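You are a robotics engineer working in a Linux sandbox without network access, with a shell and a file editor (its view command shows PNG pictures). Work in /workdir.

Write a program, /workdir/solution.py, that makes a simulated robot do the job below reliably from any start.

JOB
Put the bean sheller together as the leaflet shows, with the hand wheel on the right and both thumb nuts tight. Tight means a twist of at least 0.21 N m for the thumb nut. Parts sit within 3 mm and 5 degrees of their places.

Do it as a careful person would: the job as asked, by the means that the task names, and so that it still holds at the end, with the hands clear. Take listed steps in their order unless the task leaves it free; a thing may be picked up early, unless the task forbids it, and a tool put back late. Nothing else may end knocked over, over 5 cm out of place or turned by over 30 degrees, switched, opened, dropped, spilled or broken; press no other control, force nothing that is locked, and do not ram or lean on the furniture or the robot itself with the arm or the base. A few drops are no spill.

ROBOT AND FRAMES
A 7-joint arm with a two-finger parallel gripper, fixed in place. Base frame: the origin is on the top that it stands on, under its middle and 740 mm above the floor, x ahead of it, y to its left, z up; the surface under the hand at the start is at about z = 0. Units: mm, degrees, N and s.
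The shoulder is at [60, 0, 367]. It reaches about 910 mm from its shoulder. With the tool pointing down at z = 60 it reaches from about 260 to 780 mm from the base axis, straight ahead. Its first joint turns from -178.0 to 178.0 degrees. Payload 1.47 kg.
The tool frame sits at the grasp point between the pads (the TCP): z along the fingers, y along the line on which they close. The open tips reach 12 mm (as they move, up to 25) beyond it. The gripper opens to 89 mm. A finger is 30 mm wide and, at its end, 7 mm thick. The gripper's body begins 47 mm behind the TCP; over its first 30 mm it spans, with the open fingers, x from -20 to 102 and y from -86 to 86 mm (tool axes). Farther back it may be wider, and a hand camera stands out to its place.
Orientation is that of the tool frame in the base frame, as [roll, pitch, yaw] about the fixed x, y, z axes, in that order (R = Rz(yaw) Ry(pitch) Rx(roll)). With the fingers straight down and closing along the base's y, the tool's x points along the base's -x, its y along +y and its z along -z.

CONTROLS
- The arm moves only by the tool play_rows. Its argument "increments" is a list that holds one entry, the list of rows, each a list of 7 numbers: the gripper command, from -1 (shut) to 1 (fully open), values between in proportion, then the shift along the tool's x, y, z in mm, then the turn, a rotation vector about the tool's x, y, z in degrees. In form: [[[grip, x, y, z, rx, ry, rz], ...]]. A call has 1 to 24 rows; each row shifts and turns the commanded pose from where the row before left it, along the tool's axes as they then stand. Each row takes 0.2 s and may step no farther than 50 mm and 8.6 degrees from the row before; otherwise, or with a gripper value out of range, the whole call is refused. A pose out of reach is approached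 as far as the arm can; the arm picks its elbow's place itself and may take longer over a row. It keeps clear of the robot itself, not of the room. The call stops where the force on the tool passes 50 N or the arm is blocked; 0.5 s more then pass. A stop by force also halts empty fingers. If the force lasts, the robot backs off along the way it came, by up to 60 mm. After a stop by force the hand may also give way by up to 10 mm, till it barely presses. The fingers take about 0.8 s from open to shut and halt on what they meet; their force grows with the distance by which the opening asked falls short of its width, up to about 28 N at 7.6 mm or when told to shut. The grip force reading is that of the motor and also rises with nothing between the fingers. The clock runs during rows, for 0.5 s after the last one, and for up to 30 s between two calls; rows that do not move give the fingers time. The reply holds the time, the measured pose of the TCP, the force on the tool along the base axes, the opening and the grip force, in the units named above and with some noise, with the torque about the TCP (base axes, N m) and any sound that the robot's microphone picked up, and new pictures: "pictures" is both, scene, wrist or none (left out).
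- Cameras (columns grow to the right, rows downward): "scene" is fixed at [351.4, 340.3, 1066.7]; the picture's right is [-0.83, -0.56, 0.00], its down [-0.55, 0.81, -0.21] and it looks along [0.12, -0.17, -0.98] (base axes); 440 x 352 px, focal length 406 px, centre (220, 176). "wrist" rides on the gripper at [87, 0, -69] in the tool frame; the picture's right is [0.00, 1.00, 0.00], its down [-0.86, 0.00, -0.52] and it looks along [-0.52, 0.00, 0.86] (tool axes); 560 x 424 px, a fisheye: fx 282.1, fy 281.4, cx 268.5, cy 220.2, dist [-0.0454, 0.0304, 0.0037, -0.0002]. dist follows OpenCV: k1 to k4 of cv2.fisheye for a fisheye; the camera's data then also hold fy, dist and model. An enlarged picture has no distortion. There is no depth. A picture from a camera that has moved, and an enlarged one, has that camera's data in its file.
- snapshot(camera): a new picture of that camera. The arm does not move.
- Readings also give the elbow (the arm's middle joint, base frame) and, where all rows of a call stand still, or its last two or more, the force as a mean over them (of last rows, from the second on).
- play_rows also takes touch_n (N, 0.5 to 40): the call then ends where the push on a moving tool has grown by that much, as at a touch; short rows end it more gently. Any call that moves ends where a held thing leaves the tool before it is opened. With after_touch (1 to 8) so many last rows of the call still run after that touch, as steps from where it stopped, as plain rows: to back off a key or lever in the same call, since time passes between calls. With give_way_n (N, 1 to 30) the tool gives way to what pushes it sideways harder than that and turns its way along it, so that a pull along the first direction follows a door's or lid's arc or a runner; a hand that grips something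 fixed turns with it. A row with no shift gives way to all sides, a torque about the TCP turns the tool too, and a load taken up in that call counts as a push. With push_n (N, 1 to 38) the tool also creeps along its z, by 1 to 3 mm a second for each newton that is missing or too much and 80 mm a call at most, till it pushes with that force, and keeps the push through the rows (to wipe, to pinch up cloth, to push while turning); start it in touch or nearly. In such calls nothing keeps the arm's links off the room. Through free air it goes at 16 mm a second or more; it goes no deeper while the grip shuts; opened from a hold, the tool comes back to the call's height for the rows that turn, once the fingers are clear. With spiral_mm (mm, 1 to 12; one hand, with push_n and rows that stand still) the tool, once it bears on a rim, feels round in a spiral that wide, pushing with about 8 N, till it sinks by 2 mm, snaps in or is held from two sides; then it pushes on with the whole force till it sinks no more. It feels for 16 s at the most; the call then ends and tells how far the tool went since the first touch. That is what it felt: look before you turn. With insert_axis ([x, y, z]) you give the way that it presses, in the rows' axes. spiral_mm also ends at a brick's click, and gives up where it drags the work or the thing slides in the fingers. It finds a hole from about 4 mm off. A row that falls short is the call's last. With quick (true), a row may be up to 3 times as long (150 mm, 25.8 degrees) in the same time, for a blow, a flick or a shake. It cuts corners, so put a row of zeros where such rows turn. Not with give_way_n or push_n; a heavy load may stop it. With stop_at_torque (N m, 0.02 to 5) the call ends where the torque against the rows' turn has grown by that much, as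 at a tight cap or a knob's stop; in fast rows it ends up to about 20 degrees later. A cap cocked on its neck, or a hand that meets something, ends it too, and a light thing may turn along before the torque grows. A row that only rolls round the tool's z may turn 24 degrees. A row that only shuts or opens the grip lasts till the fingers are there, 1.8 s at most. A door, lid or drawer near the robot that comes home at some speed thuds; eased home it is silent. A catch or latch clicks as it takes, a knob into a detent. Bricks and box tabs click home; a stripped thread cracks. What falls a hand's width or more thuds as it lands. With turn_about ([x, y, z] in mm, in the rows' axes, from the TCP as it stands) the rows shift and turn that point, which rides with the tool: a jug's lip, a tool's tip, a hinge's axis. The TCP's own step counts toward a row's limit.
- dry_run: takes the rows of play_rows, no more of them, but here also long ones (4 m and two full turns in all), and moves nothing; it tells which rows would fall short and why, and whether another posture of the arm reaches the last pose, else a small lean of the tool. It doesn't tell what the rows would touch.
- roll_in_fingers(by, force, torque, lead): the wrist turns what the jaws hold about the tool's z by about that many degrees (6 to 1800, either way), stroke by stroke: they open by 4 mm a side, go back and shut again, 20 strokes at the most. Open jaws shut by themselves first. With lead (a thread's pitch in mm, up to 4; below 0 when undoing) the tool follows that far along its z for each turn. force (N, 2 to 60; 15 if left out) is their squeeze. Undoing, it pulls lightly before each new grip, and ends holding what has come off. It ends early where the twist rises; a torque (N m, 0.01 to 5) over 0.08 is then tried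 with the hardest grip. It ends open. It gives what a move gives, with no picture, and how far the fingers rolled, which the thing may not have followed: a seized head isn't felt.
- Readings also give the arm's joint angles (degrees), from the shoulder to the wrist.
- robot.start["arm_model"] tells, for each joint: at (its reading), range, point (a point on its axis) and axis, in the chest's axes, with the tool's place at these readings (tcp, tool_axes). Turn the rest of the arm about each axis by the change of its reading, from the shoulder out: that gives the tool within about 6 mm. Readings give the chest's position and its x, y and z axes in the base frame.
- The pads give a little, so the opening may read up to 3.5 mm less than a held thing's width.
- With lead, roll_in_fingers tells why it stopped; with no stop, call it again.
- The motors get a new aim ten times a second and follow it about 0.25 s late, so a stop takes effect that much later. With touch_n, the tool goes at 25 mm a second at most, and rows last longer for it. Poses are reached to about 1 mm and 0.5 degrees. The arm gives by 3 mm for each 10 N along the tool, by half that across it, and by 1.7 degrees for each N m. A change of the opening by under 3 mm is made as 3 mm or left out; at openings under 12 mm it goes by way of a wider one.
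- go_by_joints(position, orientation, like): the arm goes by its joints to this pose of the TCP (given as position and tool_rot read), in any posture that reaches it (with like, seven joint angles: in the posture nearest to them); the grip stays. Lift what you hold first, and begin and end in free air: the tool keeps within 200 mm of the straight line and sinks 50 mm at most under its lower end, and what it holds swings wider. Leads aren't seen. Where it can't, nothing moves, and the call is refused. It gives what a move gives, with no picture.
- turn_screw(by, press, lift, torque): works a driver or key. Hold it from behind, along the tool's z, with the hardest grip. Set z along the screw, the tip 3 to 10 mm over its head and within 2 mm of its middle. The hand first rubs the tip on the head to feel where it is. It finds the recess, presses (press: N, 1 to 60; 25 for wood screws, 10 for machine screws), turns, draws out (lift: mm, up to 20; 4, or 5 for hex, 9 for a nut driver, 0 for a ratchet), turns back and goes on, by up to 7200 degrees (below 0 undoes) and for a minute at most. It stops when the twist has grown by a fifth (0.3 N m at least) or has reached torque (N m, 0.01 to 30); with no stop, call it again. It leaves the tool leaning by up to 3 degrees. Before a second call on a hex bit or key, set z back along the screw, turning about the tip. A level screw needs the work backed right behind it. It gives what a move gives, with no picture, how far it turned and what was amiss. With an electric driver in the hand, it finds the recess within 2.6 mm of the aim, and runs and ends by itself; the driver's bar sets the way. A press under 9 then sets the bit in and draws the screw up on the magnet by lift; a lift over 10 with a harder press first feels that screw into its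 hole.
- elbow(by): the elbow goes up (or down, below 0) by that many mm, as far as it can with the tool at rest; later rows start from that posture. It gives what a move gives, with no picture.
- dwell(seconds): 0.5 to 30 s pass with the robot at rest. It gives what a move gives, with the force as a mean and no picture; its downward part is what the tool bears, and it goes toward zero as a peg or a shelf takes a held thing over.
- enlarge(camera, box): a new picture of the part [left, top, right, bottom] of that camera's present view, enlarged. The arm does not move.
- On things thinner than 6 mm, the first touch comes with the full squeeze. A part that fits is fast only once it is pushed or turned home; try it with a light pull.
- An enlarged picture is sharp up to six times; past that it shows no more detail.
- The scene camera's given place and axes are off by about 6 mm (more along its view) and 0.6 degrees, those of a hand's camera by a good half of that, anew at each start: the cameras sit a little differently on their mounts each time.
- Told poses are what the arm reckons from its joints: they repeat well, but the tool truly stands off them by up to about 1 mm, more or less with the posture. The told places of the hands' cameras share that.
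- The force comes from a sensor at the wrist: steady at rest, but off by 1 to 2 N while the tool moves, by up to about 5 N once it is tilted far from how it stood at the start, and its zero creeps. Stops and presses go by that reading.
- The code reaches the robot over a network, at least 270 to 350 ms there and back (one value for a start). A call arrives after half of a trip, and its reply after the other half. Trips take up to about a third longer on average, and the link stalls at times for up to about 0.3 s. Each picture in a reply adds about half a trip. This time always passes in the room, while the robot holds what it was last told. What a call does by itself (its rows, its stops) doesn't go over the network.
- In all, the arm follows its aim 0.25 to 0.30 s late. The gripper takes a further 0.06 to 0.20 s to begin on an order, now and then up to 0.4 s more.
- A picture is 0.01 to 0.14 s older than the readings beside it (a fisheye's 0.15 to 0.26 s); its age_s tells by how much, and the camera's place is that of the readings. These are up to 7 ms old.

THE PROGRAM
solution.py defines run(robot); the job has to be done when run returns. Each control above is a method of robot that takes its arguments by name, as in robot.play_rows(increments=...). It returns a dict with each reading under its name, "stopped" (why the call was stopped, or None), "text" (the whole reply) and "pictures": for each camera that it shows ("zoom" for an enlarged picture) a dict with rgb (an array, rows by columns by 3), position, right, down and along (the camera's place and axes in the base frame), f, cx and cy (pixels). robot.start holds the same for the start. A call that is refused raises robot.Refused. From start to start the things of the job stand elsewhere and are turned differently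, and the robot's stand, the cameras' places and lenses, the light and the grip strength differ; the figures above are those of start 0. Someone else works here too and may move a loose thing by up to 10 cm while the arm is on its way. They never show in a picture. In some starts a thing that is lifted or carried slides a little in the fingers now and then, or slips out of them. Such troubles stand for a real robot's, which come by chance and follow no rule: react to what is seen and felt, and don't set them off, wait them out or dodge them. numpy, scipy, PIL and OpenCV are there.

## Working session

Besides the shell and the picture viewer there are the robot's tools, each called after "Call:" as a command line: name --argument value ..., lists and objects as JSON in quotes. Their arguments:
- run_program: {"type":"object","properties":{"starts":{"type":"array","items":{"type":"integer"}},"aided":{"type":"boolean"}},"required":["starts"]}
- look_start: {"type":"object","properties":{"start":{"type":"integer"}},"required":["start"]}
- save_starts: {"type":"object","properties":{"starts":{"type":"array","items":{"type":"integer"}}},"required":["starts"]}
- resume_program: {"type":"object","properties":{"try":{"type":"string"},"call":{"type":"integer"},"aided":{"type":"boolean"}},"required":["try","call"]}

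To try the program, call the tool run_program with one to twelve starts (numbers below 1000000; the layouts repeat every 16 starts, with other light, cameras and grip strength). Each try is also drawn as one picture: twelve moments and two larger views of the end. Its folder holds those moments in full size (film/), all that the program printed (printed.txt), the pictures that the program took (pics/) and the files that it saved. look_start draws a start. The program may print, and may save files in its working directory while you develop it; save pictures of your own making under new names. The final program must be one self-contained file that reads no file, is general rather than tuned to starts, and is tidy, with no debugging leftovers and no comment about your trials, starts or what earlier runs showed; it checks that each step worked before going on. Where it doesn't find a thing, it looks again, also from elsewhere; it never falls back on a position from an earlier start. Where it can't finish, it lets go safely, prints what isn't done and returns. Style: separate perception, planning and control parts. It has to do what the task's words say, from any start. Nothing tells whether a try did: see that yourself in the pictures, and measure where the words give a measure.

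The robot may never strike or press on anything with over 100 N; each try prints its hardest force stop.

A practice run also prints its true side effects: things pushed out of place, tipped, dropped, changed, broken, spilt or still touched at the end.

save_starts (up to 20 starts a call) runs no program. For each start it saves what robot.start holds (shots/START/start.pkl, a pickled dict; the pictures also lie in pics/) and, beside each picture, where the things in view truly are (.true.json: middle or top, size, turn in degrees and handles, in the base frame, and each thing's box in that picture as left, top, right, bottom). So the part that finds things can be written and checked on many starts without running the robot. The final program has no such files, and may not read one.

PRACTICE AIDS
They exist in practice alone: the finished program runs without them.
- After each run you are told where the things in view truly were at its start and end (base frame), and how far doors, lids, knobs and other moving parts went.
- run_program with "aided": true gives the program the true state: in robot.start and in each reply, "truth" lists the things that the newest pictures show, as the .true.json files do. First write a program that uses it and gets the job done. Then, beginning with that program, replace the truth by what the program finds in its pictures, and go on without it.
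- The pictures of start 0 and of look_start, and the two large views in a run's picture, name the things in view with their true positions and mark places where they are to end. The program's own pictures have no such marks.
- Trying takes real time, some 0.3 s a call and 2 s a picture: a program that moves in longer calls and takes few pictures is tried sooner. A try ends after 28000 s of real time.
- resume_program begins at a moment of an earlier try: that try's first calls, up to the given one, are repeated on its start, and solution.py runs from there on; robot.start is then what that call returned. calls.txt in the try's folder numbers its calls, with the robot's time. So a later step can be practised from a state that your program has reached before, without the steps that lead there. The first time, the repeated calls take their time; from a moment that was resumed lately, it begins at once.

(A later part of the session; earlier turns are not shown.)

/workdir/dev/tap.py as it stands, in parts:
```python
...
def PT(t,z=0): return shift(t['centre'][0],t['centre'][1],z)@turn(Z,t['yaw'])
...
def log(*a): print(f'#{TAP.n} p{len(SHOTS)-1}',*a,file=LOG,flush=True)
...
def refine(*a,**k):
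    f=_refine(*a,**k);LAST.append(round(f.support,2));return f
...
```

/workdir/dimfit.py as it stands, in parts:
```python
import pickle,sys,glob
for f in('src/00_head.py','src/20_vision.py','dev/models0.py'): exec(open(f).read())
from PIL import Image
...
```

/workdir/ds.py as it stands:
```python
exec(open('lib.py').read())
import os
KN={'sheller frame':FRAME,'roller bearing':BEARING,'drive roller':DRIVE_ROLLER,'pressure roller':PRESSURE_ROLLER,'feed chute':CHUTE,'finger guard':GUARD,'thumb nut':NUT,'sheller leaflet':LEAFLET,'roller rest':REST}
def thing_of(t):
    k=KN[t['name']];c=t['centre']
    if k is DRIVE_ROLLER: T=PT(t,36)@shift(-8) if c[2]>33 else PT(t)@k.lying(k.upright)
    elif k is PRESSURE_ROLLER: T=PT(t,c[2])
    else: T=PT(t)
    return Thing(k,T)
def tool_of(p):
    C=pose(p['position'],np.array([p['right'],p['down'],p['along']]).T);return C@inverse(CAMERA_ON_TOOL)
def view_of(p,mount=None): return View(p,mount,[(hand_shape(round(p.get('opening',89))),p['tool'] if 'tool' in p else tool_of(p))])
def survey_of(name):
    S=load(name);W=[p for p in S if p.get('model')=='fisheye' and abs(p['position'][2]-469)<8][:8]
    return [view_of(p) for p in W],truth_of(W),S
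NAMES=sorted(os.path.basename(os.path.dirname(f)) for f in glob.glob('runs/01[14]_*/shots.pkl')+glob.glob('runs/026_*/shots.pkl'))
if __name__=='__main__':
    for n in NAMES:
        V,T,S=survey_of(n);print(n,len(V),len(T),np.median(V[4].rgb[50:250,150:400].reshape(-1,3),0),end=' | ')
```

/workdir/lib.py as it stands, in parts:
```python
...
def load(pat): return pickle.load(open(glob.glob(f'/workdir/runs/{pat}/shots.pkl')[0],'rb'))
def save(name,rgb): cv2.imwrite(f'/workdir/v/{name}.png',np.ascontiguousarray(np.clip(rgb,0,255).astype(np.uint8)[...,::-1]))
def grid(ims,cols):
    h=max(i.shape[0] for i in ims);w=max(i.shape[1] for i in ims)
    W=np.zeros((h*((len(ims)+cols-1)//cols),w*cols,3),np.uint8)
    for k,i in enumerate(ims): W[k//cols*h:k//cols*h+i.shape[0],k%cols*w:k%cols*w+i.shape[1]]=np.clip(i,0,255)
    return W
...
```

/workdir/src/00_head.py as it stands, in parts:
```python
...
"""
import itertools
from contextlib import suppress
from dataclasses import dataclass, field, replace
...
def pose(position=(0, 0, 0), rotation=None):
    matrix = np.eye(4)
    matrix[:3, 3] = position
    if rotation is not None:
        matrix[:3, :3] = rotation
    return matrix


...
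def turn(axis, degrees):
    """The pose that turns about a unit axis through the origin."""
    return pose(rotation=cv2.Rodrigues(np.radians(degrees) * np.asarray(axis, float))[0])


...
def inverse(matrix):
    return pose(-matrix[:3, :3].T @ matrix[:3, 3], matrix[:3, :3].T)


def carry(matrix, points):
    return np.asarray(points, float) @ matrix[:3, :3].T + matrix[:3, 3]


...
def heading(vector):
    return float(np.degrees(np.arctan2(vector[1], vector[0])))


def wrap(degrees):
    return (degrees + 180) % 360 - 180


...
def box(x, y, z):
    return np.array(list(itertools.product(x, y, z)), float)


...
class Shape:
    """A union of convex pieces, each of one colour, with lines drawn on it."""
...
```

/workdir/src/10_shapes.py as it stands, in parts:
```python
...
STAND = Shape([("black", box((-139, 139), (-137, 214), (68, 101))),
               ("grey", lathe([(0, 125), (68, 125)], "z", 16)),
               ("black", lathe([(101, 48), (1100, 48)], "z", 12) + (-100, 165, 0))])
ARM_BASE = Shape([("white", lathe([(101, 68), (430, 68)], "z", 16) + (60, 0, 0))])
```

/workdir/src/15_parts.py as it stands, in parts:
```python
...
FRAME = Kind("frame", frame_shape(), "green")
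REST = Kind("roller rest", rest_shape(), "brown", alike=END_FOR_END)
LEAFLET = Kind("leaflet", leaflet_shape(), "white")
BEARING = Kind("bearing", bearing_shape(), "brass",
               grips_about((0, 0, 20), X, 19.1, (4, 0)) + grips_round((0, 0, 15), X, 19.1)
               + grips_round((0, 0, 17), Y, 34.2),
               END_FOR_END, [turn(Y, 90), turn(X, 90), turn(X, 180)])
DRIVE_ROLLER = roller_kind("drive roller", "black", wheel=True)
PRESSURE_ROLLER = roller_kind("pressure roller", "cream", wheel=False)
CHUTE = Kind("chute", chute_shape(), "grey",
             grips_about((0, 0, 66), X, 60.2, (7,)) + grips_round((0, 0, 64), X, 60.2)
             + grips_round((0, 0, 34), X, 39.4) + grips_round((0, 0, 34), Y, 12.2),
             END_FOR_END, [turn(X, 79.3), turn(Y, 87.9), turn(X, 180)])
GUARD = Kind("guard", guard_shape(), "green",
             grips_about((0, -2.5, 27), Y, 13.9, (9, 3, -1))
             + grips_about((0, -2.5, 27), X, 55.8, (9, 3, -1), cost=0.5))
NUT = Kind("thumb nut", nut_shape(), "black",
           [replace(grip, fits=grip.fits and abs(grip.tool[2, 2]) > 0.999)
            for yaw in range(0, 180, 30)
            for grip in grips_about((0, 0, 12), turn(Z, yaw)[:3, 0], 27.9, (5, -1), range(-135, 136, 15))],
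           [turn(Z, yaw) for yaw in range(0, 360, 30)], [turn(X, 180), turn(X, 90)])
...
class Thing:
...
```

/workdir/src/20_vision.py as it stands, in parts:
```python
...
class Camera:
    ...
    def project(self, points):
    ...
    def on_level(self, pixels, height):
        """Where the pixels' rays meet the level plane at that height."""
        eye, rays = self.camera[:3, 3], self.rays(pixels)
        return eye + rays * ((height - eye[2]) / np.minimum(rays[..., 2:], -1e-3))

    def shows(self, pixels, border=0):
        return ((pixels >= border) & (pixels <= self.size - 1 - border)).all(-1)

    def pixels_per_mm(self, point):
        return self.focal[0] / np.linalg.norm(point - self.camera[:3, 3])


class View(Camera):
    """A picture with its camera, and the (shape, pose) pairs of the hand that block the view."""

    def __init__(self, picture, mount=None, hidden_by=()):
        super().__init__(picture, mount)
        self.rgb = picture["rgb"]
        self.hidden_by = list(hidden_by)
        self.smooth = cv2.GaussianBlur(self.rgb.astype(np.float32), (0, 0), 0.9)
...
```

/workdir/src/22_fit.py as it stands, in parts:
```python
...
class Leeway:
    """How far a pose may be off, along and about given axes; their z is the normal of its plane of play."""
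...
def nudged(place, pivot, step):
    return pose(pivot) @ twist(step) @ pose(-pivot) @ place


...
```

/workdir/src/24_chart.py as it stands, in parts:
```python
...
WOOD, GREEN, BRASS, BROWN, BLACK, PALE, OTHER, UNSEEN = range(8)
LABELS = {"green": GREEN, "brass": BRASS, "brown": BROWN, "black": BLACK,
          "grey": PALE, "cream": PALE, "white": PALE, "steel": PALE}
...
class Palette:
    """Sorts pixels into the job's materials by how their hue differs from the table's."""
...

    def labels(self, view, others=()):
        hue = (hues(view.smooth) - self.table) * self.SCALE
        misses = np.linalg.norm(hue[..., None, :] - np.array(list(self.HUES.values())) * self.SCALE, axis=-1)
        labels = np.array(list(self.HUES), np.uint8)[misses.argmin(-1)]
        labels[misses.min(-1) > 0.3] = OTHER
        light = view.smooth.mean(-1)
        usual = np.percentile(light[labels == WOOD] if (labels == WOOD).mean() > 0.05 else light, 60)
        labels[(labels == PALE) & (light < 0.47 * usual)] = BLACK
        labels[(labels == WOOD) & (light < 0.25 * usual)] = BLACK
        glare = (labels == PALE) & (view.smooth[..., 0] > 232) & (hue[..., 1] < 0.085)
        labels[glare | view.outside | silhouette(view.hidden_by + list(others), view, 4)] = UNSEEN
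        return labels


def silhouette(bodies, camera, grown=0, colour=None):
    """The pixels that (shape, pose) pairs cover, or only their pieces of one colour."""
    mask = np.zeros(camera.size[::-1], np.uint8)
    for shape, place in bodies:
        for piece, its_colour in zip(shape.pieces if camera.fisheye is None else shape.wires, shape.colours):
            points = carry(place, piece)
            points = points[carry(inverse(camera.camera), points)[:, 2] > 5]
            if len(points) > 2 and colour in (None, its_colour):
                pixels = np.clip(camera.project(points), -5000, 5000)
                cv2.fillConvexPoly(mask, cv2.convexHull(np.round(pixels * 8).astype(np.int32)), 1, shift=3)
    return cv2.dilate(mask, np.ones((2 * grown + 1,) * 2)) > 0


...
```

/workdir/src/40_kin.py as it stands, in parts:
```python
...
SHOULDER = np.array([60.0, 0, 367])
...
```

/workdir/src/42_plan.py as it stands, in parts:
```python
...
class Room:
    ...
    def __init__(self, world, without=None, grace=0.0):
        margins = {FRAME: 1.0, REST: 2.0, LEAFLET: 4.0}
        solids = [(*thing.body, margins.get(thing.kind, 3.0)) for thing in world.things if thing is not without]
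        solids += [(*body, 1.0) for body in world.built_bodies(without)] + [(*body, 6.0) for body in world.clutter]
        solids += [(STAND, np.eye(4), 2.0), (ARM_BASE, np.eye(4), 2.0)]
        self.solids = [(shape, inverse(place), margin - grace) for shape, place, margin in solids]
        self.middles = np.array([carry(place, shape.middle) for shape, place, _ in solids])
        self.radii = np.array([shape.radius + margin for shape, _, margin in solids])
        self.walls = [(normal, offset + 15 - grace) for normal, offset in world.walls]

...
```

View /workdir/v/a.png

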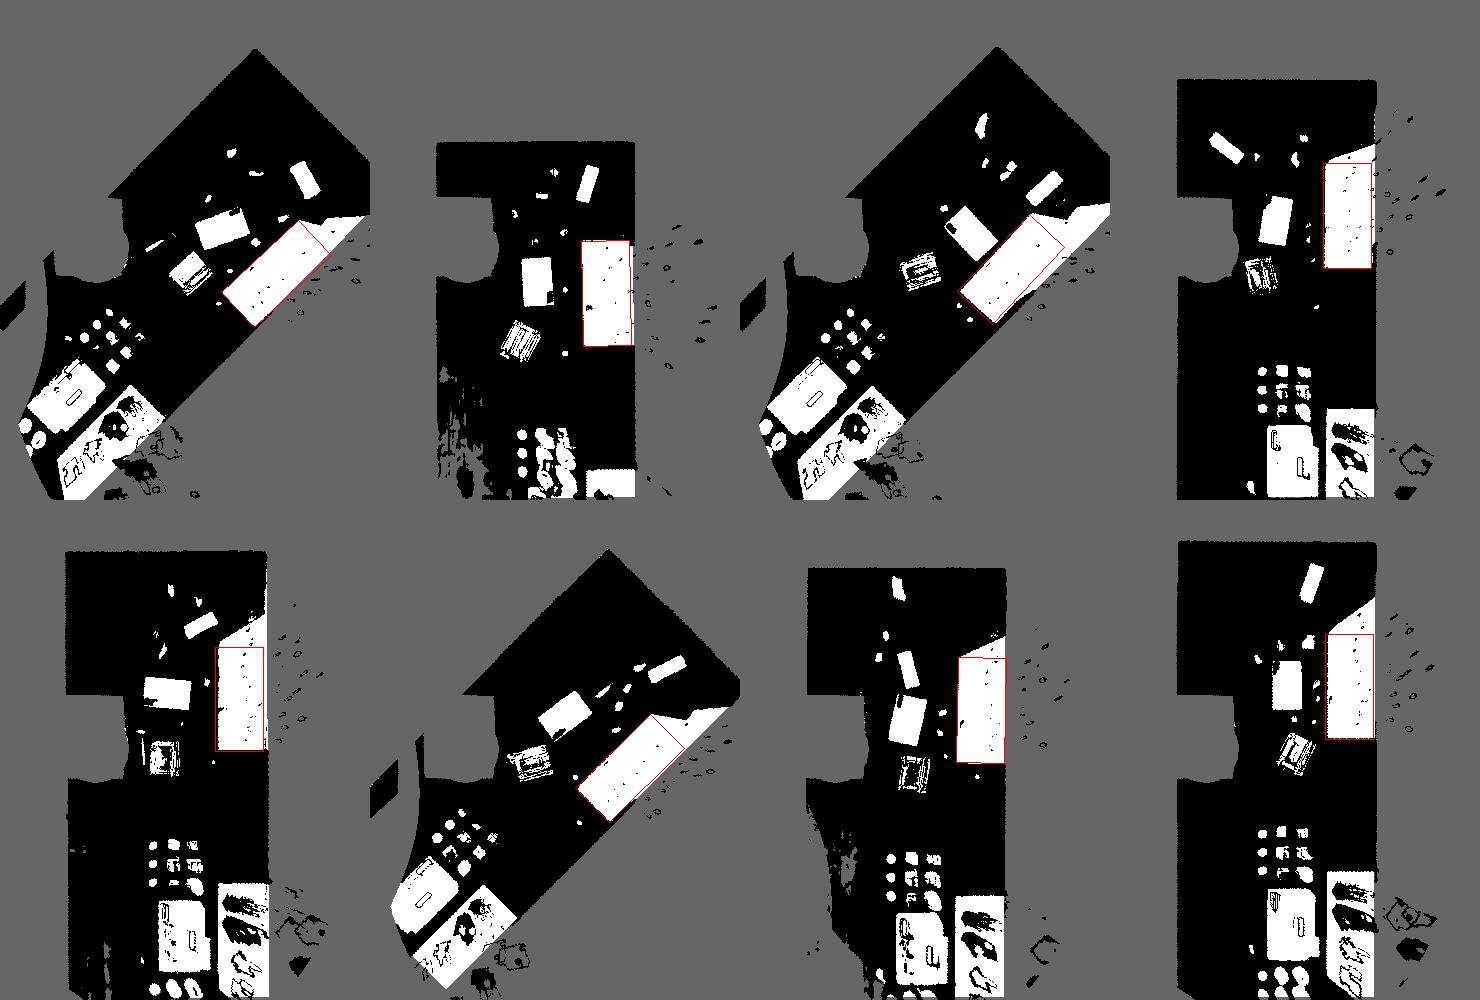

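```bash
cd /workdir && python3 - <<'E'
import re
def sub(path,old,new,count=1):
    s=open(path).read();assert old in s,(path,old[:60]);open(path,'w').write(s.replace(old,new,count))
sub('src/00_head.py','import itertools\n','import copy\nimport itertools\n')
sub('src/20_vision.py','''    def pixels_per_mm(self, point):
        return self.focal[0] / np.linalg.norm(point - self.camera[:3, 3])
''','''    def pixels_per_mm(self, point):
        return self.focal[0] / np.linalg.norm(point - self.camera[:3, 3])

    def resized(self, factor):
        """The same camera with fewer or more pixels."""
        other = copy.copy(self)
        other.size = np.round(self.size * factor).astype(int)
        factors = other.size / self.size
        other.focal, other.centre = self.focal * factors, (self.centre + 0.5) * factors - 0.5
        return other
''')
s=open('src/24_chart.py').read()
head=s[:s.index('def silhouette')]
head=head.replace('''    def labels(self, view, others=()):''','''    def labels(self, view):''')
head=head.replace('''        labels[glare | view.outside | silhouette(view.hidden_by + list(others), view, 4)] = UNSEEN
''','''        fringe = (labels == PALE) & grown(labels == GREEN, 2)
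        labels[glare | fringe | view.outside | grown(silhouette(view.hidden_by + ROBOT_BASE, view), 4)] = UNSEEN
''')
body='''def grown(mask, pixels):
    return cv2.dilate(mask.astype(np.uint8), np.ones((2 * pixels + 1,) * 2)) > 0


def silhouette(bodies, camera, label=None):
    """The pixels that (shape, pose) pairs cover, or only their pieces of one material."""
    mask = np.zeros(camera.size[::-1], np.uint8)
    for shape, place in bodies:
        for piece, colour in zip(shape.pieces if camera.fisheye is None else shape.wires, shape.colours):
            points = carry(place, piece)
            points = points[carry(inverse(camera.camera), points)[:, 2] > 5]
            if len(points) > 2 and label in (None, LABELS[colour]):
                pixels = np.clip(camera.project(points), -5000, 5000)
                cv2.fillConvexPoly(mask, cv2.convexHull(np.round(pixels * 8).astype(np.int32)), 1, shift=3)
    return mask > 0


def strike_out(labels, view, bodies):
    """Take the pixels that known (shape, pose) pairs account for out of a picture's labels."""
    for shape, place in bodies:
        margin = int(2 * view.pixels_per_mm(place[:3, 3])) + 3
        for label in {LABELS[colour] for colour in shape.colours}:
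            covered = grown(silhouette([(shape, place)], view, label), margin)
            labels[covered & ((labels == label) | (shape is LEAFLET.shape))] = UNSEEN


def best_match(evidence, inside, rim):
    """Where a mask has most evidence inside it and least on a rim round it: the contrast and the mask's corner."""
    ring = grown(inside, rim) & ~inside
    template = (inside / inside.sum() - ring / ring.sum()).astype(np.float32)
    _, contrast, _, corner = cv2.minMaxLoc(cv2.matchTemplate(evidence.astype(np.float32), template, cv2.TM_CCORR))
    return contrast, np.array(corner)


def agreement(thing, views, labels):
    """The share of a thing's silhouette that has its colour in the views, less that share just outside."""
    own, counts = LABELS[thing.kind.colour], np.zeros((2, 2))
    for view, image in zip(views, labels):
        inside = silhouette([thing.body], view, own)
        ring = grown(inside, int(2 * view.pixels_per_mm(thing.middle)) + 2) & ~inside
        counts += [[(image[zone] == own).sum(), (image[zone] != UNSEEN).sum()] for zone in (inside, ring)]
    inside, outside = counts[:, 0] / np.maximum(counts[:, 1], 1)
    return inside - outside


def likely_places(kind, resting, view, labels):
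    """Turn and shift a resting pose on the table to where its silhouette suits a picture's colours.

    The result is the best few, each as (contrast, pose).
    """
    own, pivot, rim = LABELS[kind.colour], carry(resting, kind.shape.middle), 4
    camera = view.resized(40 / (kind.shape.radius * view.pixels_per_mm(pivot)))
    evidence = np.where(labels == UNSEEN, 0.4, labels == own).astype(np.float32)
    evidence = np.pad(cv2.resize(evidence, tuple(camera.size), interpolation=cv2.INTER_AREA), 30, constant_values=0.4)
    matches = []
    for yaw in range(0, 360, 10):
        place = nudged(resting, pivot, np.radians(yaw) * np.r_[0, 0, 0, Z])
        mask = silhouette([(kind.shape, place)], camera, own)
        if not mask.any():
            return []
        left, top, width, height = cv2.boundingRect(mask.astype(np.uint8))
        contrast, corner = best_match(evidence, np.pad(mask[top:top + height, left:left + width], rim), rim)
        moved = camera.on_level(camera.project(pivot) + corner + rim - 30 - (left, top), pivot[2])
        matches.append((contrast, pose(moved - pivot) @ place))
    peaks = [match for i, match in enumerate(matches) if match[0] >= max(matches[i - 1][0], matches[i - 35][0])]
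    return sorted(peaks, key=lambda match: -match[0])[:4]


class Chart:
    """The table as a grid of cells, with what each wide picture shows on and over them."""
    CELL = 4.0
    LEVELS = (10, 22, 36)
    TALLEST = 280

    def __init__(self, views, palette):
        self.views = views
        self.labels = [palette.labels(view) for view in views]
        self.claimed = [np.zeros(labels.shape, bool) for labels in self.labels]
        xs, ys = np.meshgrid(np.arange(-500, 1100, self.CELL), np.arange(-1000, 1000, self.CELL))
        self.cells = np.stack([xs, ys, 0 * xs], -1)
        self.sights = {level: self._sights(self.cells + level * Z) for level in (0, *self.LEVELS)}
        self.bare = (self._read(self.labels, self.sights[0]) == WOOD).any(0)
        self.edges = self._table_edges()
        self.on_table = np.all([self.cells @ normal > offset + 8 for normal, offset in self.edges], axis=0)

    def _sights(self, points):
        """For each view, the index of each point's pixel; that of the dark corner for points that it shows badly."""
        sights = []
        for view in self.views:
            pixels, way = np.round(view.project(points)).astype(np.int32), points - view.camera[:3, 3]
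            shown = view.shows(pixels) & (np.linalg.norm(way[..., :2], axis=-1) < -2 * way[..., 2])
            sights.append(np.where(shown, pixels[..., 1] * view.size[0] + pixels[..., 0], 0))
        return sights

    @staticmethod
    def _read(images, sights):
        return np.array([image.ravel()[sight] for image, sight in zip(images, sights)])

    def _table_edges(self):
        """The sides of the rectangle round the bare table, each as (inward normal, offset)."""
        wood = cv2.morphologyEx(self.bare.astype(np.uint8), cv2.MORPH_OPEN, np.ones((5, 5)))
        _, patches, sizes, _ = cv2.connectedComponentsWithStats(wood)
        points = self.cells[patches == 1 + sizes[1:, cv2.CC_STAT_AREA].argmax()]
        angle = cv2.minAreaRect(points[:, :2].astype(np.float32))[2]
        normals = [turn(Z, angle + quarter)[:3, 0] for quarter in (0, 90, 180, 270)]
        return [(normal, (points @ normal).min()) for normal in normals]

    def claim(self, bodies):
        """Put the pixels of recognised (shape, pose) pairs down to them, so that they count for nothing else."""
        for view, labels, claimed in zip(self.views, self.labels, self.claimed):
            claimed |= grown(silhouette(bodies, view), 4)
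            strike_out(labels, view, bodies)

    def spots(self, kind):
        """Patches of cells where the pictures agree on this kind's colour, with their size against its own."""
        length, width, _ = kind.shape.high - kind.shape.low
        found = []
        for level in self.LEVELS:
            seen = self._read(self.labels, self.sights[level])
            votes = (seen == LABELS[kind.colour]).sum(0)
            agreed = (votes >= 2) & (votes >= 0.6 * (seen != UNSEEN).sum(0)) & self.on_table
            agreed = cv2.morphologyEx(agreed.astype(np.uint8), cv2.MORPH_OPEN, np.ones((2, 2)))
            count, patches = cv2.connectedComponents(cv2.morphologyEx(agreed, cv2.MORPH_CLOSE, np.ones((3, 3))))
            found += [self.cells[patches == number] + level * Z for number in range(1, count)]
        sized = [(cells, len(cells) * self.CELL ** 2 / (length * width)) for cells in found]
        return [(cells, size) for cells, size in sized if 0.1 < size < 6]

    def leaflets(self):
        """The leaflets that stand along the table's edges, found from the patches of table that they hide."""
        known = self.on_table & (self._read(self.labels, self.sights[0]) != UNSEEN).any(0)
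        half, found = 64, []
        evidence = np.pad(np.where(self.bare, 0, np.where(known, 1, 0.4)), half, constant_values=0.4)
        nearby = self.cells[:2 * half + 1, :2 * half + 1] - self.cells[half, half]
        for _ in range(2):
            matches = []
            for (normal, offset), skew in itertools.product(self.edges, range(-12, 13, 2)):
                facing = turn(Z, heading(normal) + 90 + skew)
                inside = (np.abs(nearby @ facing[:3, :2]) < LEAFLET.shape.high[:2]).all(-1)
                contrast, (column, row) = best_match(evidence, inside, 3)
                if self.cells[row, column] @ normal - offset < 300:
                    matches.append((contrast, pose(self.cells[row, column]) @ facing, row, column, inside))
            if not matches:
                break
            contrast, place, row, column, inside = max(matches, key=lambda match: match[0])
            evidence[row:row + len(inside), column:column + len(inside)][inside] = 0.4
            fit = refine(LEAFLET.shape, place, self.views, (), Leeway((8, 8, 0.3), (0.1, 0.1, 2)))
            found.append((contrast, fit.support, Thing(LEAFLET, fit.place)))
        return found

    def clutter(self):
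        """Blocks, as (shape, pose) pairs, that stand for all on the table that is not claimed."""
        seen = self._read(self.labels, self.sights[0])
        hidden = (seen != WOOD) & (seen != UNSEEN) & ~self._read(self.claimed, self.sights[0])
        taken = (hidden.sum(0) >= 2) & ~self.bare & self.on_table
        feet = self.cells[cv2.morphologyEx(taken.astype(np.uint8), cv2.MORPH_OPEN, np.ones((3, 3))) > 0]
        levels = np.arange(20, self.TALLEST + 1, 20)
        clear = (self._read(self.labels, self._sights(feet[:, None] + levels[:, None] * Z)) == WOOD).any(0)
        heights = np.where(clear.any(1), levels[clear.argmax(1)], self.TALLEST)
        tiles, tile_of = np.unique(feet // 32, axis=0, return_inverse=True)
        blocks = []
        for members in (tile_of.ravel() == tile for tile in range(len(tiles))):
            low, high = feet[members].min(0) - self.CELL, feet[members].max(0) + self.CELL
            corners = box((low[0], high[0]), (low[1], high[1]), (0, heights[members].max()))
            blocks.append((Shape([("grey", corners)]), np.eye(4)))
        return blocks
'''
open('src/24_chart.py','w').write(head+body)
sub('src/10_shapes.py','''(60, 0, 0))])
''','''(60, 0, 0))])
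ROBOT_BASE = [(STAND, np.eye(4)), (ARM_BASE, np.eye(4))]
''')
sub('src/42_plan.py','''solids += [(STAND, np.eye(4), 2.0), (ARM_BASE, np.eye(4), 2.0)]''','''solids += [(*body, 2.0) for body in ROBOT_BASE]''')
E
cat > c2.py <<'E'
exec(open('ds.py').read().split("if __name__")[0])
ORDER=[FRAME,GUARD,DRIVE_ROLLER,PRESSURE_ROLLER,REST,CHUTE,BEARING,NUT]
for n in eval(sys.argv[1]):
    V,T,S=survey_of(n);t0=time.time();pal=Palette(V);ch=Chart(V,pal);th=[thing_of(t) for t in T if t['name'] in KN];out=[]
    LT=[t for t in T if t['name']=='sheller leaflet']
    for c,s,L in ch.leaflets():
        d=np.r_[(L.place[:3,3]-LT[0]['centre'])@L.place[:3,:2],wrap(heading(L.place[:3,0])-LT[0]['yaw'])].round() if LT else np.array([999])
        out.append(f'L {c:.2f} {s:.2f} '+(str(d) if abs(d).max()<100 else 'other'))
        if abs(d).max()<100: ch.claim([L.body])
    F=[t for t in th if t.kind is FRAME][0]
    for k in ORDER:
        mine=[t for t in th if t.kind is k];hit=[]
        while mine:
            sp=sorted(ch.spots(k),key=lambda s:abs(np.log(s[1]/.7))+(np.linalg.norm(s[0].mean(0)-F.middle)/300 if k is not FRAME else 0))
            for i,(c,sz) in enumerate(sp):
                m=[t for t in mine if np.linalg.norm((c-t.middle)[:,:2],axis=1).min()<.5*k.shape.radius]
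                if m: hit.append(f'{i}/{np.linalg.norm((c.mean(0)-m[0].middle)[:2]):.0f}/{sz:.1f}/{agreement(m[0],V,ch.labels):.1f}');ch.claim([m[0].body]);mine.remove(m[0]);break
            else: hit.append('MISS');break
        out.append(f'{k.name[:2]} '+','.join(hit))
    print(n[-3:],f'{time.time()-t0:.0f}s',' '.join(out))
E
python3 c2.py "NAMES[0::2]" > v/o1.txt & python3 c2.py "NAMES[1::2]" > v/o2.txt; wait; cat v/o1.txt v/o2.txt | cut -c1-250
```

```text
100 3s L 0.70 0.79 [-1. -2.  1.] L 0.33 0.35 other fr 0/14/0.8/0.9 gu 0/32/0.9/0.9 dr 0/30/0.5/0.7 pr 0/15/0.7/0.8 ro 0/20/0.6/0.8 ch 0/22/1.5/0.7 be 0/2/0.7/0.6,0/17/1.0/0.7,0/19/0.9/0.7,0/17/0.9/0.6 th 0/5/0.6/0.6,0/3/0.7/0.6
102 3s L 0.70 0.82 [-2. -1.  0.] L 0.29 0.29 other fr 0/1/0.8/0.9 gu 0/15/0.8/0.9 dr 0/16/0.3/0.7 pr 0/14/0.8/0.9 ro 0/14/0.5/0.7 ch 0/12/0.9/0.8 be 0/6/0.8/0.5,0/4/0.7/0.6,0/6/0.9/0.6,0/3/0.7/0.6 th 0/9/0.6/0.5,0/8/0.7/0.6
t96 3s fr 0/8/0.9/0.8 gu 3/18/0.9/0.9 dr 0/16/0.3/0.7 pr 0/26/0.7/0.8 ro 0/4/0.8/0.6 ch 9/31/1.8/0.6 be 0/11/1.1/0.6,0/6/1.1/0.6,0/38/3.0/0.5,0/17/0.5/0.6 th 0/11/0.7/0.5,0/12/0.7/0.5
t98 3s L 0.68 0.44 [-3.  5. -0.] L 0.37 0.36 other fr 0/13/0.8/0.8 gu 0/28/0.8/0.8 dr 0/18/0.3/0.5 pr 0/9/0.8/0.6 ro 0/14/0.9/0.6 ch 0/17/1.1/0.7 be 0/9/0.6/0.4,0/8/0.9/0.4,0/14/0.9/0.4,0/4/0.9/0.5 th 0/11/0.6/0.4,0/9/0.5/0.5
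104 3s L 0.63 0.47 [-7.  7.  0.] L 0.32 0.31 other fr 0/9/0.9/0.7 gu 0/14/0.9/0.7 dr 0/38/0.4/0.4 pr 1/10/0.7/0.5 ro 0/11/0.7/0.6 ch 0/25/1.4/0.6 be 0/6/0.6/0.5,0/5/1.2/0.5,1/13/0.7/0.5,3/16/1.7/0.5 th 1/12/0.4/0.4,1/14/0.7/0.4
106 2s L 0.69 0.81 [-1. -0. -0.] L 0.62 0.85 other fr 0/3/0.9/0.9 gu 0/33/0.9/0.9 dr 0/18/0.5/0.8 pr 0/11/0.7/0.8 ro 0/7/0.7/0.7 ch 0/32/1.5/0.9 be 0/15/1.0/0.7,0/15/1.3/0.7,0/17/1.3/0.7,0/21/1.0/0.7 th 0/6/0.7/0.7,0/7/0.7/0.6
108 2s L 0.68 0.87 [ 1.  0. -0.] L 0.57 0.55 other fr 0/10/0.9/0.9 gu 0/15/0.8/1.0 dr 0/12/0.2/0.7 pr 0/8/0.7/0.8 ro 0/6/0.7/0.7 ch 17/57/2.9/0.7 be 0/8/0.8/0.7,0/9/0.9/0.7,0/16/0.9/0.7,0/17/0.7/0.6 th 0/6/0.5/0.5,0/5/0.5/0.5
110 2s L 0.68 0.56 [-3.  4.  0.] L 0.33 0.32 other fr 0/15/0.9/0.8 gu 0/28/0.8/0.9 dr 0/16/0.4/0.5 pr 0/8/0.7/0.6 ro 0/9/0.7/0.5 ch 0/17/1.6/0.7 be 0/9/0.7/0.4,0/14/0.6/0.5,0/11/0.5/0.4,0/13/1.3/0.5 th 0/12/0.8/0.5,0/11/0.7/0.5
112 2s fr 0/13/0.9/0.8 gu 3/31/0.9/0.6 dr 0/11/0.2/0.5 pr 0/3/0.7/0.6 ro 0/5/0.7/0.5 ch 8/18/1.8/0.6 be 0/10/0.6/0.5,0/16/1.1/0.3,0/30/2.8/0.3,0/21/0.9/0.3 th 0/5/0.7/0.4,0/5/0.7/0.4
114 3s L 0.57 0.43 [-4. 16. -1.] L 0.30 0.36 other fr 0/11/0.9/0.8 gu 0/17/0.9/0.8 dr 0/16/0.2/0.6 pr 0/8/0.7/0.5 ro 0/11/0.8/0.6 ch 0/27/1.0/0.6 be 0/7/0.9/0.5,0/14/1.1/0.4,0/12/1.3/0.5,0/10/1.0/0.6 th 0/12/0.7/0.5,0/14/0.6/0.5
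116 3s L 0.69 0.63 other L 0.28 0.34 other fr 0/18/0.9/0.7 gu 3/33/1.0/0.8 dr 0/6/0.3/0.5 pr 0/9/0.7/0.5 ro 0/14/0.7/0.6 ch 1/10/1.7/0.6 be 0/6/0.6/0.4,1/20/1.5/0.4,1/12/1.3/0.3,1/12/1.6/0.4 th 0/3/0.7/0.4,0/10/0.7/0.4
118 3s L 0.63 0.60 [-6.  6. -0.] L 0.32 0.33 other fr 0/5/0.9/0.8 gu 0/23/0.8/0.8 dr 0/20/0.3/0.6 pr 0/9/0.8/0.6 ro 0/19/0.3/0.6 ch 0/20/1.0/0.5 be 0/9/0.8/0.3,0/10/0.9/0.4,0/11/0.6/0.4,0/5/0.8/0.5 th 0/11/0.5/0.5,0/8/0.7/0.5
121 2s L 0.70 0.86 [ 6.  2. -0.] L 0.33 0.42 other fr 0/17/0.9/0.9 gu 0/27/0.9/0.8 dr 0/9/0.2/0.7 pr 3/1/0.8/0.8 ro 0/19/0.7/0.7 ch 0/26/1.3/0.8 be 0/13/0.9/0.5,0/16/1.1/0.5,0/16/1.2/0.5,0/16/1.3/0.5 th 0/3/0.7/0.5,0/2/0.7/0.6
124 2s L 0.65 0.63 [-3. -3.  0.] L 0.53 0.71 other fr 0/7/0.9/0.9 gu 0/13/0.8/0.9 dr 0/15/0.3/0.7 pr 0/5/0.8/0.7 ro 0/12/0.8/0.6 ch 19/93/4.4/0.5 be 0/8/0.8/0.6,0/7/0.9/0.6,0/16/0.9/0.7,0/16/0.9/0.6 th 0/7/0.7/0.6,0/7/0.6/0.5
101 3s L 0.72 0.57 [4. 4. 0.] L 0.48 0.70 other fr 0/10/0.8/0.8 gu 0/41/0.4/0.8 dr 0/14/0.4/0.5 pr 0/7/0.7/0.6 ro 0/15/0.6/0.6 ch 1/20/1.4/0.7 be 0/8/0.9/0.4,0/8/1.1/0.4,0/9/0.9/0.5,0/15/0.8/0.5 th 0/7/0.5/0.5,0/5/0.5/0.6
103 2s L 0.70 0.76 [-0. -2.  0.] L 0.59 0.83 other fr 0/12/0.9/0.9 gu 0/16/0.6/0.9 dr 0/15/0.4/0.6 pr 0/12/0.7/0.8 ro 0/20/0.4/0.6 ch 1/13/1.6/0.8 be 0/18/0.8/0.6,0/23/0.7/0.6,0/21/0.9/0.7,0/1/1.1/0.6 th 0/5/0.6/0.6,0/6/0.5/0.6
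t97 3s L 0.69 0.65 [ 5.  3. -0.] L 0.30 0.31 other fr 0/24/0.9/0.8 gu 0/25/0.8/0.7 dr 0/9/0.2/0.6 pr 0/3/0.7/0.7 ro 0/5/0.8/0.6 ch 1/20/1.6/0.6 be 0/7/0.9/0.6,0/9/0.8/0.5,0/5/0.9/0.5,1/18/1.2/0.4 th 0/3/0.4/0.4,1/3/0.5/0.5
t99 3s L 0.84 0.79 [ 2. -3. -0.] L 0.30 0.29 other fr 0/6/0.9/0.9 gu 0/22/0.8/0.8 dr 0/14/0.3/0.6 pr 0/6/0.8/0.6 ro 0/15/0.3/0.6 ch 0/4/0.8/0.7 be 0/1/0.8/0.6,0/3/0.8/0.6,0/3/1.0/0.6,0/5/1.0/0.6 th 0/4/0.7/0.6,0/6/0.7/0.5
105 2s L 0.69 0.68 [-3. -3.  0.] L 0.38 0.43 other fr 0/12/0.8/0.9 gu 0/27/0.9/0.7 dr 0/9/0.3/0.6 pr 4/8/0.8/0.7 ro 0/21/0.7/0.8 ch 0/25/1.3/0.7 be 0/10/0.9/0.6,0/10/0.6/0.6,0/17/1.1/0.5,0/16/0.9/0.5 th 0/8/0.6/0.6,0/8/0.5/0.6
107 3s L 0.69 0.78 [-2.  0.  1.] L 0.36 0.42 other fr 0/3/0.9/0.9 gu 0/19/0.9/0.9 dr 0/15/0.3/0.7 pr 0/7/0.8/0.7 ro 0/16/0.6/0.7 ch 0/27/1.4/0.7 be 0/6/0.6/0.6,0/5/0.6/0.6,0/6/1.2/0.7,0/11/1.4/0.7 th 0/8/0.6/0.7,0/9/0.6/0.6
109 3s L 0.67 0.59 [ 0. -5.  0.] L 0.56 0.65 other fr 0/14/0.8/0.8 gu 0/26/0.8/0.8 dr 0/6/0.3/0.5 pr 0/5/0.7/0.5 ro 0/11/0.6/0.6 ch 0/26/1.5/0.7 be 0/5/0.7/0.4,1/9/1.2/0.5,0/24/1.1/0.6,0/25/1.2/0.5 th 0/3/0.5/0.4,0/4/0.5/0.5
111 3s L 0.67 0.79 [-0.  1. -0.] L 0.32 0.19 other fr 0/4/0.9/0.9 gu 0/25/0.9/0.9 dr 0/12/0.3/0.7 pr 0/6/0.8/0.8 ro 0/9/0.7/0.7 ch 0/17/1.4/0.8 be 0/9/0.6/0.7,0/8/0.5/0.6,0/12/1.1/0.7,0/17/1.3/0.7 th 0/8/0.7/0.6,1/7/0.6/0.6
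113 3s L 0.70 0.74 [ 5. -4. -0.] L 0.29 0.20 other fr 0/19/0.9/0.8 gu 0/28/0.8/0.6 dr 0/9/0.2/0.6 pr 0/1/0.8/0.4 ro 0/5/0.8/0.6 ch 1/17/1.8/0.7 be 0/12/0.5/0.5,0/4/1.0/0.5,0/25/1.1/0.4,1/20/1.4/0.4 th 0/1/0.6/0.4,0/1/0.6/0.4
115 3s L 0.67 0.62 [-4.  2.  0.] L 0.31 0.34 other fr 0/4/0.9/0.9 gu 0/18/0.9/0.8 dr 0/18/0.3/0.7 pr 0/19/0.8/0.7 ro 0/21/0.3/0.6 ch 0/14/0.7/0.7 be 0/3/0.8/0.6,0/6/0.8/0.6,0/7/0.7/0.6,0/12/1.1/0.6 th 0/10/0.6/0.6,0/9/0.7/0.5
117 3s L 0.64 0.73 [ 3.  6. -0.] L 0.33 0.30 other fr 0/7/0.9/0.9 gu 0/34/0.6/0.8 dr 0/11/0.3/0.7 pr 0/13/0.8/0.8 ro 0/19/0.7/0.7 ch 2/44/1.5/0.7 be 0/8/1.1/0.6,0/10/1.0/0.6,0/12/1.1/0.6,0/17/1.2/0.5 th 0/6/0.7/0.6,0/3/0.5/0.5
120 3s L 0.67 0.70 [ 1. -1. -0.] L 0.30 0.21 other fr 0/9/0.9/0.9 gu 0/24/0.9/0.9 dr 0/29/0.4/0.7 pr 3/8/0.7/0.8 ro 0/7/0.8/0.7 ch 0/31/1.1/0.8 be 0/14/0.6/0.6,0/13/1.4/0.7,1/22/1.0/0.6,1/29/1.6/0.6 th 0/6/0.6/0.6,2/4/0.6/0.6
123 3s L 0.67 0.74 [-2. -1.  0.] L 0.37 0.43 other fr 0/3/0.9/0.9 gu 0/30/0.9/0.8 dr 0/14/0.3/0.7 pr 0/5/0.7/0.8 ro 0/15/0.6/0.7 ch 1/22/1.4/0.8 be 0/8/0.9/0.5,0/6/0.8/0.7,0/13/1.1/0.7,0/18/1.3/0.6 th 0/8/0.7/0.6,0/8/0.7/0.6
126 3s L 0.68 0.55 [-6.  3.  1.] L 0.33 0.34 other fr 0/11/0.9/0.9 gu 0/29/0.9/0.8 dr 0/17/0.4/0.6 pr 0/17/0.7/0.7 ro 0/11/0.7/0.5 ch 0/16/1.6/0.7 be 0/8/0.7/0.5,0/8/0.9/0.5,0/13/0.5/0.5,0/7/1.0/0.5 th 0/4/0.7/0.5,0/10/0.6/0.5
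```

```bash
cd /workdir && cat > s1.py <<'E'
exec(open('ds.py').read().split("if __name__")[0])
for n in eval(sys.argv[1]):
    V,T,S=survey_of(n);pal=Palette(V);ch=Chart(V,pal)
    LT=[t for t in T if t['name']=='sheller leaflet']
    print(n[-3:],[(round(heading(a),1),round(SHOULDER@a-o)) for a,o in ch.edges],[(t['yaw'],) for t in LT],pickle.load(open(f'shots/{int(n.split("start")[1])%16}/start.pkl','rb'))['position'])
E
python3 s1.py "[n for n in NAMES if n[:2]=='01']"
```

```text
100 [(45.3, 874), (135.3, 640), (-134.7, 984), (-44.7, 160)] [(-137.0,)] [263.7, 328.6, 319.1]
101 [(45.0, 840), (135.0, 639), (-135.0, 783), (-45.0, 161)] [(-137.0,)] [446.4, -161.0, 335.4]
102 [(0.4, 178), (90.4, 1003), (-179.6, 619), (-89.6, 431)] [(-89.0,)] [286.4, -277.4, 331.5]
103 [(45.2, 842), (135.2, 589), (-134.8, 934), (-44.8, 208)] [(-135.0,)] [457.4, 70.5, 311.6]
t96 [(45.4, 875), (135.4, 650), (-134.6, 996), (-44.6, 160)] [(-133.0,)] [324.7, -230.2, 323.8]
t97 [(89.6, 1000), (179.6, 572), (-90.4, 775), (-0.4, 230)] [(-90.0,)] [294.6, 435.3, 314.5]
t98 [(90.0, 1000), (180.0, 624), (-90.0, 680), (-0.0, 172)] [(-90.0,)] [492.0, -194.3, 270.0]
t99 [(89.5, 1002), (179.5, 617), (-90.5, 434), (-0.5, 179)] [(-90.0,)] [529.3, 0.2, 341.7]
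104 [(0.4, 178), (90.4, 1003), (-179.6, 637), (-89.6, 793)] [(-90.0,)] [460.9, 39.5, 277.0]
105 [(45.1, 799), (135.1, 635), (-134.9, 684), (-44.9, 161)] [(-135.0,)] [450.9, 286.2, 291.0]
106 [(45.0, 783), (135.0, 588), (-135.0, 936), (-45.0, 215)] [(-135.0,)] [306.5, 352.1, 263.1]
107 [(45.4, 803), (135.4, 644), (-134.6, 695), (-44.6, 163)] [(-135.0,)] [305.3, -254.7, 356.2]
108 [(90.0, 1000), (180.0, 624), (-90.0, 724), (-0.0, 176)] [(-91.0,)] [416.9, 333.7, 348.7]
109 [(0.2, 181), (90.2, 1001), (-179.8, 618), (-89.8, 723)] [(-91.0,)] [178.0, 433.5, 273.3]
110 [(0.0, 172), (90.0, 1000), (180.0, 624), (-90.0, 832)] [(-90.0,)] [282.9, 351.0, 291.0]
111 [(90.0, 1000), (180.0, 628), (-90.0, 784), (-0.0, 176)] [(-90.0,)] [395.2, 241.3, 348.1]
```

```bash
cd /workdir && cat > s1.py <<'E'
exec(open('ds.py').read().split("if __name__")[0])
ims=[]
for n in eval(sys.argv[1]):
    V,T,S=survey_of(n);pal=Palette(V);ch=Chart(V,pal)
    seen = ch._read(ch.labels, ch.sights[0]);known = ch.on_table & (seen != UNSEEN).any(0)
    ev=np.where(ch.bare, 0, np.where(known, 1, 0.4))
    im=np.repeat((ev*255).astype(np.uint8)[...,None],3,2).copy()
    px=lambda p:np.round((np.asarray(p)[...,:2]-ch.cells[0,0,:2])/4).astype(np.int32)
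    for t in T:
        if 'leaflet' in t['name']: cv2.polylines(im,[px(carry(PT(t),box((-210,210),(-96,96),(0,))[[0,1,3,2]]))],True,(255,0,0))
    ims.append(im[::-1][:,30:])
save('a',grid(ims,2))
E
python3 s1.py "['011_start96','026_start112']"
```

```text
(no output)
```

View /workdir/v/a.png

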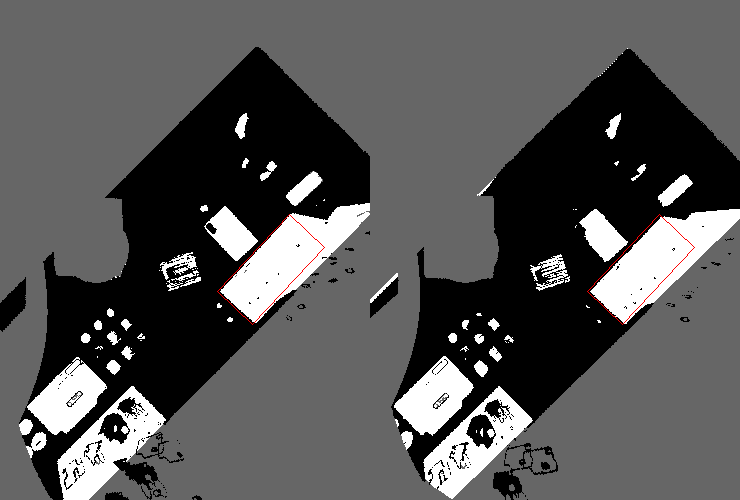

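```bash
cd /workdir && cat > s1.py <<'E'
exec(open('ds.py').read().split("if __name__")[0])
V,T,S=survey_of('011_start96');pal=Palette(V);self=Chart(V,pal)
known = self.on_table & (self._read(self.labels, self.sights[0]) != UNSEEN).any(0)
half=64
evidence = np.pad(np.where(self.bare, 0, np.where(known, 1, 0.4)), half, constant_values=0.4)
nearby = self.cells[:2 * half + 1, :2 * half + 1] - self.cells[half, half]
for (normal, offset), skew in itertools.product(self.edges, (-4,0,4)):
    facing = turn(Z, heading(normal) + 90 + skew)
    inside = (np.abs(nearby @ facing[:3, :2]) < LEAFLET.shape.high[:2]).all(-1)
    contrast, (column, row) = best_match(evidence, inside, 3)
    print(round(heading(normal)),skew,round(contrast,2),self.cells[row,column],round(self.cells[row, column] @ normal - offset))
E
python3 s1.py
```

```text
45 -4 0.36 [600. -40.   0.] 1226
45 0 0.37 [600. -40.   0.] 1226
45 4 0.35 [612. -32.   0.] 1240
135 -4 0.6 [-156. -636.   -0.] 357
135 0 0.63 [-152. -640.   -0.] 351
135 4 0.61 [-148. -640.   -0.] 349
-135 -4 0.36 [600. -40.   0.] 646
-135 0 0.37 [600. -40.   0.] 646
-135 4 0.35 [612. -32.   0.] 632
-45 -4 0.6 [-156. -636.   -0.] 453
-45 0 0.63 [-152. -640.   -0.] 459
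-45 4 0.61 [-148. -640.   -0.] 461
```

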